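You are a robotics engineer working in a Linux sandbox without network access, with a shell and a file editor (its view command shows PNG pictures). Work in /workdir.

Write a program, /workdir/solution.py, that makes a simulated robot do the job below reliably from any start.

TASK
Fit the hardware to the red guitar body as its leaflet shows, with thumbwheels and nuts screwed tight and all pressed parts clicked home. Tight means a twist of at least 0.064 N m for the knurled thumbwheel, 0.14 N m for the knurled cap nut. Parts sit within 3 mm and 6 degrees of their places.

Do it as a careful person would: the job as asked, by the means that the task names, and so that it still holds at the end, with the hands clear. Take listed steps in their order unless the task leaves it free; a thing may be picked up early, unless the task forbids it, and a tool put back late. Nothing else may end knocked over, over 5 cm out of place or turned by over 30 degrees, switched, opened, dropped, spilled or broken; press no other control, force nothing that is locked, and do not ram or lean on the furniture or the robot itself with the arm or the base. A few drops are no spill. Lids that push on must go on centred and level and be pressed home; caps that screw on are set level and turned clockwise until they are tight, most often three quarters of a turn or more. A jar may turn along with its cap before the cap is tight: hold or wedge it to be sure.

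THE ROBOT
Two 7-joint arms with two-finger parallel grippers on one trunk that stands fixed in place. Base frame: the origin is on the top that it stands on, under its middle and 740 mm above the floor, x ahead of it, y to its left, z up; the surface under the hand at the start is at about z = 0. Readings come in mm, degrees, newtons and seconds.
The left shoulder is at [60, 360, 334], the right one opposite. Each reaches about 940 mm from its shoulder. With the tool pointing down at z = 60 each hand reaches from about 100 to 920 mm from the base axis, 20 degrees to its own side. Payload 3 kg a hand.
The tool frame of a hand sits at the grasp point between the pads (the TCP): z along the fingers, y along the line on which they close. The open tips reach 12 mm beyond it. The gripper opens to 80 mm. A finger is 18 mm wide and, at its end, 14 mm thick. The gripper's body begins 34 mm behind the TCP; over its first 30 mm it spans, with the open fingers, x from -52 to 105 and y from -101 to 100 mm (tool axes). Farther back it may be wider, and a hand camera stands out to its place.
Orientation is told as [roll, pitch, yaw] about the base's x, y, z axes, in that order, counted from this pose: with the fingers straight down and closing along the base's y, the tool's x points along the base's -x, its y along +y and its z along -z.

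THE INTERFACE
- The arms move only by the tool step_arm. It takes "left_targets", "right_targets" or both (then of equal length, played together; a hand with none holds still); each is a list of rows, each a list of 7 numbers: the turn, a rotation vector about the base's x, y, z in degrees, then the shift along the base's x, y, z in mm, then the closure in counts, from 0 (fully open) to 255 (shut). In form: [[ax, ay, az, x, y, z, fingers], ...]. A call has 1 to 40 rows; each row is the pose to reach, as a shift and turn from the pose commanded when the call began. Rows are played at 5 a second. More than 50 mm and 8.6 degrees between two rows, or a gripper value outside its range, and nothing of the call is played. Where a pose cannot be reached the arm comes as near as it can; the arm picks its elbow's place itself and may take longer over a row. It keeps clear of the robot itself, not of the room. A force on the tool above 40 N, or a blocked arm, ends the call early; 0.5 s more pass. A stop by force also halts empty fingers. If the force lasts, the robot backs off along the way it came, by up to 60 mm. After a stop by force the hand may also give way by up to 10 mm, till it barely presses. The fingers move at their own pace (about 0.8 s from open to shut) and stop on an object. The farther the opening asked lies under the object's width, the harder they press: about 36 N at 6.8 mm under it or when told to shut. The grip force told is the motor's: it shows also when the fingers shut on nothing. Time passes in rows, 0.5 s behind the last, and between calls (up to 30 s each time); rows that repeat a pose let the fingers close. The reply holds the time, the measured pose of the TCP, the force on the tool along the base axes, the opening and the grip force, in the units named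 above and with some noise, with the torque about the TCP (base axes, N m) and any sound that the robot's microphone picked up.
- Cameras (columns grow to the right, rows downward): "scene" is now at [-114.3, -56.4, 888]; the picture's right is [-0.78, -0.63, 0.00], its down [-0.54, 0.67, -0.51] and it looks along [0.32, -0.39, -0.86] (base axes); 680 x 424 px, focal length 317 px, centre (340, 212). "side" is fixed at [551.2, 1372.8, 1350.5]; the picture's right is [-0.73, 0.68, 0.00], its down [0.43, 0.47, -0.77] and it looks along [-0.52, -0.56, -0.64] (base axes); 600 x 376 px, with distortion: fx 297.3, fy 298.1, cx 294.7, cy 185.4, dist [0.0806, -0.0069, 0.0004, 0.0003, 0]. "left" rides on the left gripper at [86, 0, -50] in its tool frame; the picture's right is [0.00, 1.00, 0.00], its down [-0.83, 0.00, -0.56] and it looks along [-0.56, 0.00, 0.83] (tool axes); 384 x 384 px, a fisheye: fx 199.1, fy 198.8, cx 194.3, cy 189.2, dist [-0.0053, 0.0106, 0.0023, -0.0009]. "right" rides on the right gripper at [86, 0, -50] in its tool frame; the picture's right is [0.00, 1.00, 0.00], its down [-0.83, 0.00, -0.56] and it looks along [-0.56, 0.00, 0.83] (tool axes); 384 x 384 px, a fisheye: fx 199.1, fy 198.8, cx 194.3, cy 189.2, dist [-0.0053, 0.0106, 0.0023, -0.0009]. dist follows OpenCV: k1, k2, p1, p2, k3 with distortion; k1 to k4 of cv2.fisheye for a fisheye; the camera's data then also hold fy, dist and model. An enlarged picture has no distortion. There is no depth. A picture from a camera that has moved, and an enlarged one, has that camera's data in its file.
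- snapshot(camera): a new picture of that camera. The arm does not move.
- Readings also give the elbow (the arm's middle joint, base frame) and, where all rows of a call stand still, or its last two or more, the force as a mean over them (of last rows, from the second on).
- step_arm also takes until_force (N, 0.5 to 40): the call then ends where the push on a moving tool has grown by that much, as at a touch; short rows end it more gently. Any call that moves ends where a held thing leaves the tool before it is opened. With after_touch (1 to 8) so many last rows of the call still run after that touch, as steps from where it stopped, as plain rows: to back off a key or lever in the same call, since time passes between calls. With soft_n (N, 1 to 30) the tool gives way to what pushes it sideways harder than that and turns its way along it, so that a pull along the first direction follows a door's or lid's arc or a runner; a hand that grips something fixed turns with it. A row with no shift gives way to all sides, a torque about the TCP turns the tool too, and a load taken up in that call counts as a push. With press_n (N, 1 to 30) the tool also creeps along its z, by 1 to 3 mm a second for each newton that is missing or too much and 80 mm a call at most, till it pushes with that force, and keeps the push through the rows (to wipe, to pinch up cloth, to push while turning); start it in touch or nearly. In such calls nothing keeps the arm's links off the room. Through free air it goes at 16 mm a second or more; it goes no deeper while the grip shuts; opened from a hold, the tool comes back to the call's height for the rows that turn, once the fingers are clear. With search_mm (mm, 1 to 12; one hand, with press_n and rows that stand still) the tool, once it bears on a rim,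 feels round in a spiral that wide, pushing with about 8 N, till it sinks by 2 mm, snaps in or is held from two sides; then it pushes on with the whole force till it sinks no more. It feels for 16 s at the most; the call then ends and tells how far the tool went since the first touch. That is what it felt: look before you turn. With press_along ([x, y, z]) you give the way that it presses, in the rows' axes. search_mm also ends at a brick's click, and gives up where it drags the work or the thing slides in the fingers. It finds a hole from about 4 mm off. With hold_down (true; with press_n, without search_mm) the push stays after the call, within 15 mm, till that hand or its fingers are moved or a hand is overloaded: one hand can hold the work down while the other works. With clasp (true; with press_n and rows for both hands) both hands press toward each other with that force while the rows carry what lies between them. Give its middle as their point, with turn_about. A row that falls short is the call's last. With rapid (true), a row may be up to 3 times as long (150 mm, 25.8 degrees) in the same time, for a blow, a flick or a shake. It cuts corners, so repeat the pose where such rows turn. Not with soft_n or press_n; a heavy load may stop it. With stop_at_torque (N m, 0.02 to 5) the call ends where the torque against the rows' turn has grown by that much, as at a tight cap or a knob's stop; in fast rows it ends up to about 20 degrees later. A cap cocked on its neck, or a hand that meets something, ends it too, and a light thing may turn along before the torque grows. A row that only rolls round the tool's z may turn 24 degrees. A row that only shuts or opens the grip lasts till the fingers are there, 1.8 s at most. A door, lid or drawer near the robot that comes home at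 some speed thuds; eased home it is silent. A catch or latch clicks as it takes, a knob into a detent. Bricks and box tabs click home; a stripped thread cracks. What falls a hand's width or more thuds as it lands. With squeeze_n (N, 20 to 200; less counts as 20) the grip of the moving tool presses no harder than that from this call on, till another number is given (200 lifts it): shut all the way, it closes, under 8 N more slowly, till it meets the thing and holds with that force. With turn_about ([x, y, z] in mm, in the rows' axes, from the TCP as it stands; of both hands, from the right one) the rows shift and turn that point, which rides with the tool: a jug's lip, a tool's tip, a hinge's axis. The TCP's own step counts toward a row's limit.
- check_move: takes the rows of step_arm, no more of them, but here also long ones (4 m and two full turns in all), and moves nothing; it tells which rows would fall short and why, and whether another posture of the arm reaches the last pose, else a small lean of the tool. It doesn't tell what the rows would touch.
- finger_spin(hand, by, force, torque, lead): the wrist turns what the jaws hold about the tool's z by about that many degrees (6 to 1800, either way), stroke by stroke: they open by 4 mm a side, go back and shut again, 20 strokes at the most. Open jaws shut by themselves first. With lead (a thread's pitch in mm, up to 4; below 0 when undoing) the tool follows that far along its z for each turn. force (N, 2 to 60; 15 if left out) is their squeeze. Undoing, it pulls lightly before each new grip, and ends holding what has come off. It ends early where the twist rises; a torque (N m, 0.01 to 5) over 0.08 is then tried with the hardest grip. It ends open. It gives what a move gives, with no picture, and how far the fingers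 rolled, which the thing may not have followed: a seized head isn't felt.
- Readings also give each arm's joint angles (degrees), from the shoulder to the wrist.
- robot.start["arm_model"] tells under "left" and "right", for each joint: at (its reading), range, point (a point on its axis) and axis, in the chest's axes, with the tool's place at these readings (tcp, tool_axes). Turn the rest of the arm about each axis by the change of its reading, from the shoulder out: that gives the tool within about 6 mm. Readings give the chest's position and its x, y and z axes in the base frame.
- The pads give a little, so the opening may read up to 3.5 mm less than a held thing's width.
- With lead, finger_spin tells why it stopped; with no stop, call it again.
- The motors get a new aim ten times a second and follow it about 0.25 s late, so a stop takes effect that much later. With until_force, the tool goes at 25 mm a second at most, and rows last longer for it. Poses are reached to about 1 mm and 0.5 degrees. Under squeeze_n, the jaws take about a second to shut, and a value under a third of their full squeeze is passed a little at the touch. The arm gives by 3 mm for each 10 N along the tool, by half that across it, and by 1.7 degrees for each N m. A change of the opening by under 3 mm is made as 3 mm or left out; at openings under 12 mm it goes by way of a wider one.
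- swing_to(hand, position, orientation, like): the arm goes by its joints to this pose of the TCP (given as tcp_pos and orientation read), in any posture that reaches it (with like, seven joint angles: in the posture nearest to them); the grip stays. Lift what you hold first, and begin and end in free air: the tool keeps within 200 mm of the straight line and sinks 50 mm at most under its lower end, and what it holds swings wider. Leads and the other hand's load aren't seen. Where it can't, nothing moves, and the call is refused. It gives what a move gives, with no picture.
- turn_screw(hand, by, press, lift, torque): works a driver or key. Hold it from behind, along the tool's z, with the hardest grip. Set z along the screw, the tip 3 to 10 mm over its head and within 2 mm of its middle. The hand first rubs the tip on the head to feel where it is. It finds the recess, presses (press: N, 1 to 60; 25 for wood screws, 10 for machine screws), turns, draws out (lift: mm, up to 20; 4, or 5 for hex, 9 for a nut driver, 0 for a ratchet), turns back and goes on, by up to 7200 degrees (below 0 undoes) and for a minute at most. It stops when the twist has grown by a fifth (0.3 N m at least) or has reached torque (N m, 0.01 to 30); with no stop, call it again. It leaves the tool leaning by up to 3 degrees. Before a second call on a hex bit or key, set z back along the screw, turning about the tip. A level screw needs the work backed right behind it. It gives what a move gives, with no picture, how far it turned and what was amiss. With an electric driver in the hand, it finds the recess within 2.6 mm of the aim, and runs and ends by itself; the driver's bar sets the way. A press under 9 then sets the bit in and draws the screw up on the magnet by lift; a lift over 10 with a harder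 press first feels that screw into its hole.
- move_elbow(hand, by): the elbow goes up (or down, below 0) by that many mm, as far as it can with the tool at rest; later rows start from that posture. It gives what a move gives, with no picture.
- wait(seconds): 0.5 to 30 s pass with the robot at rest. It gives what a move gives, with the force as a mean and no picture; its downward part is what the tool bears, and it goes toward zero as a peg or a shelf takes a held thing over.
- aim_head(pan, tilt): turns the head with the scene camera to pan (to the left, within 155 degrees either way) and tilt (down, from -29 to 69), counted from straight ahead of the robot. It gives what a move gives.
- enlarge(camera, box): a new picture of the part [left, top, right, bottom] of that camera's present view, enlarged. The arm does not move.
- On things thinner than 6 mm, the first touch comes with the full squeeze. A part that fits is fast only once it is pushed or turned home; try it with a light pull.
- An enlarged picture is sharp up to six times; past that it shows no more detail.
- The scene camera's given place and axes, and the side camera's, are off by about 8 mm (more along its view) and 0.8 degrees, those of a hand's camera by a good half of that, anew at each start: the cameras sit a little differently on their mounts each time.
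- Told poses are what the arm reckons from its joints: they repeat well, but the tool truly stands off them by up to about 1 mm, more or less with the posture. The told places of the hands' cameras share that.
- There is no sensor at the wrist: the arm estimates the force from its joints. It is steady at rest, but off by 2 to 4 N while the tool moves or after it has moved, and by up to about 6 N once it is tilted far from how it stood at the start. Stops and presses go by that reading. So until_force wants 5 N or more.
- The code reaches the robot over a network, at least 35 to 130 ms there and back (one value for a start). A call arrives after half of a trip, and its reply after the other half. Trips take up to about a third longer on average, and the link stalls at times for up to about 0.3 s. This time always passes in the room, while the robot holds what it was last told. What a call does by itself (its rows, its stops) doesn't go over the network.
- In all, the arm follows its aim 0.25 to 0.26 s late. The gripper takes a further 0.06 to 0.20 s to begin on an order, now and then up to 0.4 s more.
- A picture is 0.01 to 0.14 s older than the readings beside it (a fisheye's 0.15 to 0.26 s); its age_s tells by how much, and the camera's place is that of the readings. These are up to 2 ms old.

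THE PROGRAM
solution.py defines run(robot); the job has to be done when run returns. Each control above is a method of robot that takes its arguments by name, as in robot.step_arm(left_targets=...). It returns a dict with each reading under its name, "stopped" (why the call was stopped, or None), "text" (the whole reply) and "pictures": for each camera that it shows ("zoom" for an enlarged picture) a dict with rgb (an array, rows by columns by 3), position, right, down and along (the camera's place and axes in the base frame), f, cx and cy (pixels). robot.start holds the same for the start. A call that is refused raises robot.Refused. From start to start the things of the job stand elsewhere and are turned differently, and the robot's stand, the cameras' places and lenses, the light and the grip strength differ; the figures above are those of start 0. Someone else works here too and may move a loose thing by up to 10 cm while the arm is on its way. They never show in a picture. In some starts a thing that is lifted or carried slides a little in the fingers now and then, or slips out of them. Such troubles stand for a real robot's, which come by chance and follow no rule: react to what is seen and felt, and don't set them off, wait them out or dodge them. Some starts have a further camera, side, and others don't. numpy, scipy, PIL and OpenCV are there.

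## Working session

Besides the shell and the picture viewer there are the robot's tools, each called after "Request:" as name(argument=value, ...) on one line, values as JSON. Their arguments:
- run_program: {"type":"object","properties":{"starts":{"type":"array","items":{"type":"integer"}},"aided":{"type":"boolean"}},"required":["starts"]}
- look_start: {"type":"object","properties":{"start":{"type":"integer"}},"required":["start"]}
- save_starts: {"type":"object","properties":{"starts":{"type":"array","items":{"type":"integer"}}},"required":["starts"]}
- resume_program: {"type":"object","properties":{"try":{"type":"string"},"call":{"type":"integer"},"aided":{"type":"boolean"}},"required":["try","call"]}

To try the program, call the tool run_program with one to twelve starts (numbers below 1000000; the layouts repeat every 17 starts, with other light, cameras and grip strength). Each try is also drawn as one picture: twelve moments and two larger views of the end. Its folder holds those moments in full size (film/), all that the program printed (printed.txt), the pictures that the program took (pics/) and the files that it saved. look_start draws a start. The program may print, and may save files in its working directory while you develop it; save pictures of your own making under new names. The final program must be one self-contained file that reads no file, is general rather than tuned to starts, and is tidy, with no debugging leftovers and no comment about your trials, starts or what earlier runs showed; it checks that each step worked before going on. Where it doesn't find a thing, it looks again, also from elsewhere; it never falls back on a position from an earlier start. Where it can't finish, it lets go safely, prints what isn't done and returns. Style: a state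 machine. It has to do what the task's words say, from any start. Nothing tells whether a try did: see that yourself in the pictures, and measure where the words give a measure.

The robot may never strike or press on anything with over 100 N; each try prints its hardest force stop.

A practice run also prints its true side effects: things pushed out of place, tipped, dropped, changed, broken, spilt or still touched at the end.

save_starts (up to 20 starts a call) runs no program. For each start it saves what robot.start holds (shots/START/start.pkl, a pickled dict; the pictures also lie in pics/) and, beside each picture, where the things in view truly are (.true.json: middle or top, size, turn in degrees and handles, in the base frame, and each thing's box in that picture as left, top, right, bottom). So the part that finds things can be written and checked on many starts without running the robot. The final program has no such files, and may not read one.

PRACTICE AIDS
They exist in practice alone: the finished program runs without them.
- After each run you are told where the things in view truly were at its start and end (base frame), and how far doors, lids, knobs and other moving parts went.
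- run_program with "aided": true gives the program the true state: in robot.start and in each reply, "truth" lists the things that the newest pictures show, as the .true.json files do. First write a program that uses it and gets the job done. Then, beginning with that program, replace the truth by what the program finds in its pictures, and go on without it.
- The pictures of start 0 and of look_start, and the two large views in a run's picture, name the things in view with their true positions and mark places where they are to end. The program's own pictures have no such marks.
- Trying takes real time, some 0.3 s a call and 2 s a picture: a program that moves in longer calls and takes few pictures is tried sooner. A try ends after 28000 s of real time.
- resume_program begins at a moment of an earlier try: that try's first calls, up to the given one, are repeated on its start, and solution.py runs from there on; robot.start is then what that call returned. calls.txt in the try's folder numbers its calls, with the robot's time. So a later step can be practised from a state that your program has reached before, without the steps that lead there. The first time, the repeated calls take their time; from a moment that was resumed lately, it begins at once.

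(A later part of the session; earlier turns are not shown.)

```bash
cd /workdir; ls; ls src dev; wc -l src/*.py
```

```text
dev
pics
runs
shots
solution.py
src
start0
dev:
__pycache__
build.py
common.py
dat.py
ef.py
exp.py
fake.py
g.npy
g50.npy
gfit.py
gfit2.py
gfit50.py
grid.py
kin.py
lg.sh
mech1.py
mktruth.py
mont.py
ortho0.py
pfit.py
pins.py
sol.py
sph.py
t1.py
t10.py
t11.py
t2.py
t3.py
t4.py
t5.py
t6.py
t7.py
t8.py
t9.py
t_kin.py
tap.py
truth.pkl
truthparts.py
x.py

src:
00_head.py
10_kin.py
20_shape.py
25_parts.py
30_room.py
40_view.py
50_arm.py
60_grasp.py
   71 src/00_head.py
   90 src/10_kin.py
  140 src/20_shape.py
  109 src/25_parts.py
   73 src/30_room.py
  195 src/40_view.py
  241 src/50_arm.py
  152 src/60_grasp.py
 1071 total
```

```bash
cd /workdir; cat src/00_head.py src/10_kin.py src/20_shape.py
```

```text
"""Fits the hardware to the red guitar body in the order of its leaflet.

Lengths are in mm and angles in degrees. Poses are 4 x 4 matrices in the robot's base frame.
"""
import itertools
from dataclasses import dataclass, field, replace
from functools import cache, cached_property, partial

import cv2
import numpy as np
from scipy.optimize import least_squares
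from scipy.spatial.transform import Rotation

UP = np.array([0.0, 0.0, 1.0])
FINGERS_DOWN = np.diag([-1.0, 1.0, -1.0, 1.0])


class Setback(Exception):
    """A step did not work; the state machine decides how to go on."""


def pose(x=0.0, y=0.0, z=0.0, yaw=0.0, pitch=0.0, roll=0.0):
    T = np.eye(4)
    T[:3, :3] = Rotation.from_euler("xyz", [roll, pitch, yaw], degrees=True).as_matrix()
    T[:3, 3] = x, y, z
    return T


def twist(v):
    """The pose given by a shift and a rotation vector."""
    T = np.eye(4)
    T[:3, :3] = cv2.Rodrigues(np.radians(np.asarray(v[3:], float)))[0]
    T[:3, 3] = v[:3]
    return T


def inverse(T):
    return np.linalg.inv(T)


def carry(T, points):
    """Points of a frame, seen from outside it; T may be a stack of poses."""
    return points @ np.swapaxes(T[..., :3, :3], -1, -2) + (T[..., None, :3, 3] if T.ndim > 2 else T[:3, 3])


def raised(T, height):
    return pose(z=height) @ T


def heading(T):
    return np.degrees(np.arctan2(T[1, 0], T[0, 0]))


def lean(T):
    return np.degrees(np.arccos(np.clip(T[2, 2], -1, 1)))


def turn_between(A, B):
    return Rotation.from_matrix(B[:3, :3] @ A[:3, :3].T).as_rotvec(degrees=True)


def apart(A, B):
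    return np.linalg.norm(A[:2, 3] - B[:2, 3])


def unit(v):
    return v / np.maximum(np.linalg.norm(v, axis=-1, keepdims=True), 1e-9)


def dot(a, b):
    return (a * b).sum(-1)


# ---------------------------------------------------------------------------------- kinematics

class Kinematics:
    """One arm as a chain of links; joint angles are given as the robot reads them."""

    LINKS = ((0, 0, 0), (0, 0, -90), (0, 316, 90), (82.5, 0, 90), (-82.5, 384, -90), (0, 0, 90), (88, 0, 90))
    TOOL = pose(z=207, yaw=135)
    SIGNS = {"right": (1, 1, 1, -1, 1, -1, 1), "left": (-1, 1, -1, -1, -1, -1, -1)}
    OFFSET = np.array((0, 0, 0, 0, 0, 180, 45))
    # Balls that cover the arm: link, centre in that link's frame, radius.
    BALLS = np.array([
        (0, 0, 0, -284, 85), (0, -70, 0, -284, 85), (0, 0, 0, -214, 70), (1, 0, 0, -164, 60), (1, 0, -20, -104, 60),
        (1, 0, -55, -44, 60), (1, 0, -72, 0, 62), (2, 0, 0, 72, 62), (2, 0, 0, 0, 60), (2, 0, -51, 50, 60),
        (2, 0, -106, 20, 60), (2, 0, -166, 0, 60), (3, 0, 0, -90, 60), (3, 40, 25, -45, 60), (3, 82, 55, 0, 62),
        (4, 0, 0, 55, 62), (4, 0, 0, 0, 60), (4, -42, 45, 25, 60), (4, -82, 90, 0, 60), (5, 0, 0, -234, 58),
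        (5, 0, 30, -184, 50), (5, 0, 75, -134, 35), (5, 0, 85, -79, 38), (5, 0, 80, 0, 55), (5, 0, 35, 0, 52),
        (6, 0, 0, 5, 52), (6, 44, 14, 0, 52), (6, 88, 39, 0, 50), (6, 88, -11, 0, 50), (7, 0, 0, 76, 46)], float)

    def __init__(self, start, side):
        model = start["arm_model"][side]
        chest = np.eye(4)
        chest[:3, :3], chest[:3, 3] = np.transpose(start["chest axes"]), start["chest position"]
        self.shoulder = chest @ pose(*model["point"][0])
        self.low, self.high = np.transpose(model["range"])
        self.sign = np.array(self.SIGNS[side])
        self.links = [pose(roll=roll) @ pose(x=a, z=d) for a, d, roll in self.LINKS]

    def frames(self, q):
        """The frames of the foot, the seven links and the tool for each row of joint angles."""
        angle = np.radians(np.atleast_2d(q) * self.sign + self.OFFSET)
        turns = np.tile(np.eye(4), (*angle.shape, 1, 1))
        turns[..., 0, 0] = turns[..., 1, 1] = np.cos(angle)
        turns[..., 1, 0], turns[..., 0, 1] = np.sin(angle), -np.sin(angle)
        chain = [np.tile(self.shoulder, (len(angle), 1, 1))]
        for joint, link in enumerate(self.links):
            chain.append(chain[-1] @ link @ turns[:, joint])
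        return np.stack(chain + [chain[-1] @ self.TOOL], 1)

    def balls(self, frames):
        T = frames[:, self.BALLS[:, 0].astype(int)]
        return np.einsum("nkij,kj->nki", T[..., :3, :3], self.BALLS[:, 1:4]) + T[..., :3, 3]

    def room_to_limits(self, q):
        return np.minimum(q - self.low, self.high - q).min(-1)

    def postures(self, T, step=2.0):
        """All postures that reach a tool pose, sampled along the last joint."""
        flange = inverse(self.shoulder) @ T @ inverse(self.TOOL)
        x7, y7, z7, origin = flange[:3].T
        last = np.arange(self.low[6], self.high[6], step)
        a7 = np.radians(np.tile(last, 4) * self.sign[6] + self.OFFSET[6])[:, None]
        wrist_way, shoulder_way = np.repeat([[1, 1, -1, -1], [1, -1, 1, -1]], len(last), 1)
        x6, z6 = np.cos(a7) * x7 - np.sin(a7) * y7, np.sin(a7) * x7 + np.cos(a7) * y7
        back = 88 * x6 - origin
        upper, fore = np.hypot(316, 82.5), np.hypot(384, 82.5)
        with np.errstate(invalid="ignore"):
            inner = np.arccos((upper ** 2 + fore ** 2 - dot(back, back)) / (2 * upper * fore))
            a4 = inner - np.pi - np.arctan(82.5 / 316) - np.arctan(82.5 / 384)
            c, s = np.cos(a4)[:, None], np.sin(a4)[:, None]
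            across, along = 82.5 - 82.5 * c - 316 * s, 82.5 * s - 316 * c - 384
            u, v = dot(back, x6), -back @ z7
            a6 = np.arctan2(u, v) + wrist_way * np.arccos(along[:, 0] / np.hypot(u, v))
            z5 = np.sin(a6)[:, None] * x6 - np.cos(a6)[:, None] * z7
            x5 = np.cos(a6)[:, None] * x6 + np.sin(a6)[:, None] * z7
            x4 = (back - along * z5) / across
            a5 = np.arctan2(-dot(x5, np.cross(x4, z5)), dot(x5, x4))
            x3, z3 = c * x4 - s * z5, s * x4 + c * z5
            a2 = shoulder_way * np.arccos(np.clip(z3[:, 2], -1, 1))
            a1 = np.arctan2(shoulder_way * z3[:, 1], shoulder_way * z3[:, 0])
            x2 = np.c_[np.cos(a1) * np.cos(a2), np.sin(a1) * np.cos(a2), -np.sin(a2)]
            a3 = np.arctan2(x3[:, 1] * np.cos(a1) - x3[:, 0] * np.sin(a1), dot(x3, x2))
            q = (np.degrees(np.c_[a1, a2, a3, a4, a5, a6, a7]) - self.OFFSET) * self.sign
            middle = (self.low + self.high) / 2
            q = (q - middle + 180) % 360 - 180 + middle
            return q[self.room_to_limits(q) > 2]

    def follow(self, q, T, rounds=6):
        """The postures that the arm comes to when it moves its tool to T by the least joint travel."""
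        q = np.array(q, float)
        for _ in range(rounds):
            frames = self.frames(q)
            tool, axes = frames[:, -1], frames[:, 1:8, :3, 2] * self.sign[:, None]
            miss = np.c_[(T[:3, 3] - tool[:, :3, 3]) / 200,
                         Rotation.from_matrix(T[:3, :3] @ np.swapaxes(tool[:, :3, :3], 1, 2)).as_rotvec()]
            J = np.concatenate([np.cross(axes, tool[:, None, :3, 3] - frames[:, 1:8, :3, 3]) / 200, axes], 2)
            step = (J @ np.linalg.solve(np.swapaxes(J, 1, 2) @ J + 1e-4 * np.eye(6), miss[..., None]))[..., 0]
            q += np.degrees(step * np.minimum(1, 0.2 / np.abs(step).max(1, keepdims=True).clip(1e-9)))
        return q, np.linalg.norm(miss, axis=1) * 200 < 1


# ---------------------------------------------------------------------------------- shapes

@dataclass
class Block:
    """An upright prism over a rectangle with rounded corners. With foot == top it is a flat outline."""
    x: float
    y: float
    length: float
    width: float
    corner: float
    foot: float
    top: float

    def outline(self, spacing=2.0):
        """Points round the block and their outward normals."""
        a, b, r = self.length / 2 - self.corner, self.width / 2 - self.corner, self.corner
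        points, normals = [], []
        for quarter in range(4):
            turn = pose(yaw=90 * quarter)[:2, :2]
            count = max(0, int(2 * b / spacing))
            side = np.c_[np.full(count, a + r), (2 * (np.arange(count) + 0.5) / max(count, 1) - 1) * b]
            steps = max(3, int(np.pi * r / 2 / spacing)) if r else 0
            angle = (np.arange(steps) + 0.5) * np.pi / 2 / max(steps, 1)
            arc = np.c_[np.cos(angle), np.sin(angle)]
            points.append(np.r_[side, arc * r + (a, b)] @ turn.T)
            normals.append(np.r_[np.tile((1, 0), (count, 1)), arc] @ turn.T)
            a, b = b, a
        return np.vstack(points) + (self.x, self.y), np.vstack(normals)

    def distance(self, points):
        """Distance from the outline, seen from above; below zero inside it."""
        d = np.abs(points[..., :2] - (self.x, self.y)) - (self.length / 2 - self.corner, self.width / 2 - self.corner)
        return np.linalg.norm(np.maximum(d, 0), axis=-1) + np.minimum(d.max(-1), 0) - self.corner

    def tangent_points(self, eye):
        """Where the block's upright sides turn away from an eye."""
        rim, _ = self.outline(0.4)
        middle = np.array([self.x, self.y]) - eye[:2]
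        if self.distance(eye) < 20:
            return []
        sideways = unit(rim - eye[:2]) @ (middle[::-1] * (-1, 1))
        return rim[[sideways.argmin(), sideways.argmax()]]

    def holds(self, points):
        return (self.distance(points) < -0.2) & (points[..., 2] > self.foot) & (points[..., 2] < self.top - 0.2)


@dataclass
class Plate(Block):
    """A block with a free outline, given counterclockwise."""
    corners: tuple = ()

    def outline(self, spacing=2.0):
        points, normals = [], []
        for a, b in zip(self.corners, np.roll(self.corners, -1, 0)):
            count = max(1, round(np.linalg.norm(b - a) / spacing))
            points.append(a + (np.arange(count)[:, None] + 0.5) / count * (b - a))
            normals.append(np.tile(unit(b - a)[::-1] * (1, -1), (count, 1)))
        return np.vstack(points), np.vstack(normals)


def disc(x, y, diameter, foot, top=None):
    return Block(x, y, diameter, diameter, diameter / 2, foot, foot if top is None else top)


def patch(x, y, length, width, z):
    return Block(x, y, length, width, 0, z, z)


def at_height(points, z):
    return np.c_[points, np.full(len(points), float(z))]


def box_skin(low, high, spacing):
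    """Points on the faces of a box."""
    axes = [np.linspace(a, b, int(np.ceil((b - a) / spacing)) + 1) for a, b in zip(low, high)]
    points = np.stack(np.meshgrid(*axes), -1).reshape(-1, 3)
    return points[((points == low) | (points == high)).any(1)]


def hand_boxes(gap):
    """The gripper's body, its camera and, last, its fingers, as boxes in the tool frame."""
    boxes = [((-14, -101, -40), (14, 101, -34)), ((-20, -102, -160), (20, 102, -40)), ((-32, -45, -115), (32, 45, -75)),
             ((-52, -18, -90), (-20, 18, -46)), ((20, -14, -100), (80, 14, -68)), ((72, -14, -85), (105, 14, -50))]
    for half_width, inner, outer, back, front in ((9, 0, 14.5, -6, 12), (9, 8, 20, -14, -6), (10, 10, 27, -34, -14)):
        boxes.append(((-half_width, gap / 2 + inner, back), (half_width, gap / 2 + outer, front)))
        boxes.append(((-half_width, -gap / 2 - outer, back), (half_width, -gap / 2 - inner, front)))
    return np.array(boxes, float)


@dataclass
class Shape:
    """A rigid thing: solid blocks, and marks (holes, dots) on them. Its origin lies under its middle."""
    blocks: list
    marks: list = field(default_factory=list)

    def __post_init__(self):
        self.outlines = [(block, *block.outline(max(1.0, min(block.length, block.width, 30) / 12)))
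                         for block in self.blocks + self.marks]

    def hides(self, points, eye):
        rays = points[:, None] + np.geomspace(0.6, 90, 30)[:, None] * unit(eye - points)[:, None]
        return np.any([block.holds(rays).any(1) for block in self.blocks] or [np.zeros(len(points))], 0)

    def edges(self, eye):
        """Points and tangents of the edges that an eye sees, all in the shape's own frame."""
        points, tangents = [], []
        for block, rim, normals in self.outlines:
            along = at_height(normals[:, ::-1] * (-1, 1), 0)
            points.append(at_height(rim, block.top))
            tangents.append(along)
            if block.top > block.foot:
                facing = dot(eye[:2] - rim, normals) > 0
                points.append(at_height(rim[facing], block.foot))
                tangents.append(along[facing])
                if block.corner > 3 and block.top - block.foot > 3:
                    for spot in block.tangent_points(eye):
                        points.append(np.array([(*spot, z) for z in np.arange(block.foot + 1, block.top - 0.9, 1.2)]))
                        tangents.append(np.tile(UP, (len(points[-1]), 1)))
        points, tangents = np.vstack(points), np.vstack(tangents)
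        hidden = self.hides(points, eye)
        return points[~hidden], tangents[~hidden]


@dataclass
class Assembly:
    """Shapes that stand on a common floor, and screens that may hide them, each with its pose."""
    members: list
    screens: list

    def edges(self, eye):
        found = [(T, *shape.edges(carry(inverse(T), eye))) for shape, T in self.members]
        points = np.vstack([carry(T, points) for T, points, _ in found])
        tangents = np.vstack([tangents @ T[:3, :3].T for T, _, tangents in found])
        shown = points[:, 2] > -0.1
        for shape, T in self.members + self.screens:
            shown[shown] = ~shape.hides(carry(inverse(T), points[shown]), carry(inverse(T), eye))
        return points[shown], tangents[shown]
```

```bash
cd /workdir; cat src/25_parts.py src/30_room.py
```

```text
# ---------------------------------------------------------------------------------- the kit

# The guitar's frame lies on its top, in the middle of the bridge pickup's cavity, with y toward the neck.
GUITAR_TOP = 50.0
GUITAR_OUTLINE = np.array([
    (-122, -150), (-94, -163), (-52, -174), (-8, -179), (48, -176), (106, -156), (120, -145), (141, -120), (151, -88),
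    (150, -56), (138, -20), (112, 24), (106, 49), (106, 77), (118, 112), (124, 164), (113, 198), (99, 219), (83, 226),
    (67, 221), (59, 202), (56, 176), (44, 164), (36, 178), (28, 184), (-28, 184), (-36, 176), (-43, 152), (-52, 147),
    (-60, 150), (-76, 171), (-88, 180), (-100, 178), (-114, 162), (-121, 130), (-111, 62), (-112, 36), (-120, 10),
    (-144, -34), (-152, -74), (-145, -115)], float)
GUITAR_CAVITIES = [patch(0, 0, 71.4, 39.4, 0), patch(0, 88, 71.4, 39.4, 0), patch(-78, 78, 27.9, 49.9, 0),
                   patch(-92, -66, 26.9, 141.6, 0), disc(88, 147, 17.4, 0), disc(-42, -142.8, 14.3, 0)]
GUITAR_FIXTURES = Shape(
    [block for x in (-1, 1) for block in (disc(37 * x, -44, 11, 0, 3.2), disc(37 * x, -44, 4, 3.2, 21),
                                          disc(41 * x, -90, 6, 0, 23.3), disc(41 * x, 0, 3, 0, 5.6),
                                          disc(41 * x, 88, 3, 0, 5.6), disc(-92, -66 + 78.5 * x, 3, 0, 3.5))]
    + [block for x, y in ((-65.7, 120), (-64.9, 39)) for block in (disc(x, y, 13, 0, 5), disc(x, y, 3.5, 5, 10))]
    + [disc(x, y, 23, -50, top) for x, y, top in ((-122, 54, -15), (117, 63, -15), (0, -195, -15), (0, 198, -26))])
GUARD_OUTLINE = (
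    (51.3, 17.9), (48.9, 22.1), (45.3, 25.1), (41.2, 26.9), (34.9, 27.8), (26.5, 27.1), (3.5, 23.5), (-22.1, 21.9),
    (-29.3, 20.8), (-35.7, 18.7), (-40.9, 15.2), (-44.5, 10.9), (-47.3, 6.2), (-49.8, 0.6), (-51.9, -6.2),
    (-53.4, -12.8), (-53.3, -17.5), (-51.6, -21.1), (-47.9, -23.6), (-40.4, -25.3), (-30, -25.9), (3.7, -25.3),
    (33.2, -27.7), (42, -27.2), (47.8, -25.2), (52.2, -20.1), (54.3, -12.8), (54.7, -5.1), (54.4, 3.2), (53, 12.7))
POTS = (-57, -19, 19, 57)


@dataclass
class Grip:
    """Where the pads take a part: its width there, the fingertips' height over its foot, and their place.

    At need the fingertips may go `spare` mm higher. A grip that is not `fit` serves only to move the part.
    """
    width: float
    tips: float
    spare: float
    x: float = 0.0
    y: float = 0.0
    yaw: float = 0.0
    fit: bool = True


@dataclass(eq=False)
class Kind:
    """A kind of part. It looks the same after each turn by `symmetry` degrees; 0 stands for a round part."""
    name: str
    shape: Shape
    symmetry: int
    grips: list
    rest: float = 0.0

    def turns(self, step=10):
        return range(0, 360, self.symmetry or step)

    @property
    def height(self):
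        return max(block.top for block in self.shape.blocks)

    @property
    def radius(self):
        return max(block.length for block in self.shape.blocks) / 2


def holes(spacing, diameter, z, y=0.0):
    return [disc(side * spacing / 2, y, diameter, z) for side in (-1, 1)]


def along(width, tips, spare, near, far):
    return [Grip(width, tips, spare, x, fit=abs(x) <= near) for x in (0, near, -near, far, -far)]


def pickup(name):
    poles = [disc(x, y, 4.6, 20.6) for x in range(-25, 26, 10) for y in (-9, 9)]
    return Kind(name, Shape([Block(0, 0, 70, 38, 2, 0, 19.6)], poles), 180,
                along(38, 13.5, 2, 10, 22) + [Grip(70, 8, 7, yaw=90, fit=False)])


TAILPIECE = Kind("tailpiece", Shape([Block(0, 0, 102, 19.2, 9.6, 0, 13)], holes(82, 6.5, 13)), 180,
                 along(19, 2, 7, 12, 32))
THUMBWHEEL = Kind("thumbwheel", Shape([disc(0, 0, 21, 0, 7)], [disc(0, 0, 5.4, 7)]), 0, [Grip(21, 1.5, 2)])
BRIDGE = Kind("bridge", Shape([Block(0, 0, 88.4, 15.2, 7.6, 0, 11), Block(0, 0, 60, 5, 0, 14.9, 15)],
                              holes(74, 4.7, 11) + [patch(0, 0, 61.4, 11.5, 11)]), 180, along(15, 2, 5, 9, 27))
CAP_NUT = Kind("cap nut", Shape([disc(0, 0, 17.4, 0, 13.4)]), 0, [Grip(17.5, 3, 7)])
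BATTERY = Kind("battery", Shape([Block(-1.75, 0, 45, 26, 2, 0, 16.6)], [patch(13.35, 0, 10.8, 22.6, 17)]), 360,
               along(26.5, 11, 2, 6, 12) + [Grip(48.5, 5, 5, yaw=90, fit=False)])
BLACK_PICKUP, GOLD_PICKUP = pickup("black pickup"), pickup("gold pickup")
PICKGUARD = Kind("pickguard", Shape([Plate(0, 0, 106, 50, 15, 0, 3, np.array(GUARD_OUTLINE))], holes(81, 4.3, 3, -13)),
                 360, [Grip(48, -2.5, 1, -16, -1.7, 2)], rest=14)
RING = Kind("pickup ring", Shape([Block(0, 0, 92, 48, 3, 0, 7)], holes(82, 3.7, 7) + [patch(0, 0, 71.5, 39.4, 7)]),
            180, [Grip(4.3, 3, 1, 0, side * 21.85) for side in (1, -1)], rest=14)
SWITCH = Kind("toggle switch", Shape([disc(0, 0, 16, 0, 14), disc(0, 0, 32, 14, 16), disc(0, 0, 15, 16, 25),
                                      disc(0, 0, 4, 25, 36)]), 0, [Grip(15.5, 17, 4), Grip(4, 26, 4, fit=False)])
JACK = Kind("output jack", Shape([disc(0, 0, 13, 0, 14), disc(0, 0, 30, 14, 16), disc(0, 0, 15.7, 16, 25.2)],
                                 [disc(0, 0, 5.6, 25.2)]), 0, [Grip(16, 17, 4.5)])
PANEL = Kind("control panel", Shape(
    [Block(0, 0, 170.6, 34.4, 17.2, 12, 14.2)] + [block for x in POTS for block in (
        disc(x, 0, 23, 0, 12), disc(x, 0, 11.5, 14.2, 16.7), disc(x, 0, 5.3, 16.7, 29.5))], holes(157, 3.4, 14.2)),
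    180, [Grip(43.3, 17.5, 6, yaw=90)] + [Grip(34, 9, 2, x, fit=False) for x in (-38, 0, 38)])
SWITCH_CAP = Kind("switch cap", Shape([disc(0, 0, 10.7, 0, 12.5)], [disc(0, 0, 5, 18)]), 0, [Grip(10.7, 4, 4)], rest=22)
KNOB = Kind("knob", Shape([disc(0, 0, 19.6, 0, 14)], [disc(0, 0, 12.2, 18.2)]), 0, [Grip(20, 4, 7)])


@dataclass(eq=False)
class Part:
    """A part that has been seen, with its pose in the base frame."""
    kind: Kind
    pose: np.ndarray
    fitted: bool = False


# ---------------------------------------------------------------------------------- the room

class Room:
    """The workstation round the guitar: its walls, its two leaflets and all that lies on the bench."""

    WALL_AHEAD, WALL_RIGHT = 366, -454                     # in the guitar's frame
    LEAFLETS = ((165, -189, 233, 55, 345), (79, 499, 1050, 0, 320))   # front, from y, to y, foot, top

    def __init__(self):
        self.guitar = None
        self.parts = []
        self.arm_feet = []

    def distance(self, points):
        """Distance from the walls, the leaflets on their stands and the robot's camera mast."""
        d = np.hypot(points[..., 0] + 15, points[..., 1]) - 65
        if self.guitar is None:
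            return d
        x, y, z = np.moveaxis(carry(inverse(self.guitar), points) + (0, 0, GUITAR_TOP), -1, 0)
        d = np.minimum(d, np.minimum(self.WALL_AHEAD - x, y - self.WALL_RIGHT))
        for front, first, last, foot, top in self.LEAFLETS:
            before, beside = (front - x) * 0.866 + (z - foot) * 0.5, np.maximum(first - y, y - last)
            sheet = np.maximum(np.maximum(before, np.maximum(foot - z, z - top)), beside + np.clip(-before - 12, 0, 60))
            d = np.minimum(d, np.minimum(sheet, np.maximum(np.maximum(front - x, beside - 9), z - foot - 3)))
        return d

    def solids(self, without=None):
        """The corner points of every known solid on the bench."""
        yield carry(self.guitar, at_height(GUITAR_OUTLINE, 0))
        for shape, T in [(GUITAR_FIXTURES, self.guitar)] + [(p.kind.shape, p.pose) for p in self.parts if p is not without]:
            for block, rim, _ in shape.outlines[:len(shape.blocks)]:
                yield carry(T, at_height(rim, block.top))


class Relief:
    """The heights round a place on the bench, and how far a hand keeps from them."""

    CELL, HALF = 0.5, 140

    def __init__(self, room, centre, without=None):
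        self.room, self.corner = room, centre[:2] - self.HALF
        size = int(2 * self.HALF / self.CELL)
        heights = np.zeros((size, size), np.float32)
        for solid in sorted(room.solids(without), key=lambda solid: solid[:, 2].max()):
            cv2.fillPoly(heights, [np.round((solid[:, 1::-1] - self.corner[::-1]) / self.CELL).astype(np.int32)],
                         np.ceil(2 * solid[:, 2].max() - 0.1) / 2)
        self.levels = []
        for level in np.unique(heights[heights > 0]):
            solid = (heights >= level).astype(np.uint8)
            outside, inside = (cv2.distanceTransform(mask, cv2.DIST_L2, 5) for mask in (1 - solid, solid))
            self.levels.append((level, ((outside - inside) * self.CELL).ravel()))
        self.size = size

    def distance(self, points):
        """Room to the side; room above counts threefold, since heights are known better."""
        cells = np.clip(np.round((points[..., :2] - self.corner) / self.CELL).astype(int), 0, self.size - 1)
        cells = cells[..., 0] * self.size + cells[..., 1]
        d = np.minimum(self.room.distance(points), 8 * points[..., 2] - 3)
        for x, y in self.room.arm_feet:
            d = np.minimum(d, np.hypot(points[..., 0] - x, points[..., 1] - y) - np.clip(90 - points[..., 2] / 5, 62, 78))
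        for level, sideways in self.levels:
            d = np.minimum(d, np.maximum(sideways[cells], 3 * (points[..., 2] - level)))
        return d

    def clearance(self, tools, gap):
        """How far a hand with this opening keeps from everything, for each of a stack of tool poses."""
        boxes = hand_boxes(gap)
        skin = np.vstack([box_skin(low, high, 5) for low, high in boxes[-6:]]
                         + [box_skin(np.maximum(low, (-200, -200, high[2] - 25)), high, 13) for low, high in boxes[:-6]]
                         + [at_height(disc(0, 0, 110, 0).outline(15)[0], z) for z in (-110, -160, -210)])
        return np.concatenate([self.distance(carry(tools[k:k + 200], skin)).min(1) for k in range(0, len(tools), 200)])
```

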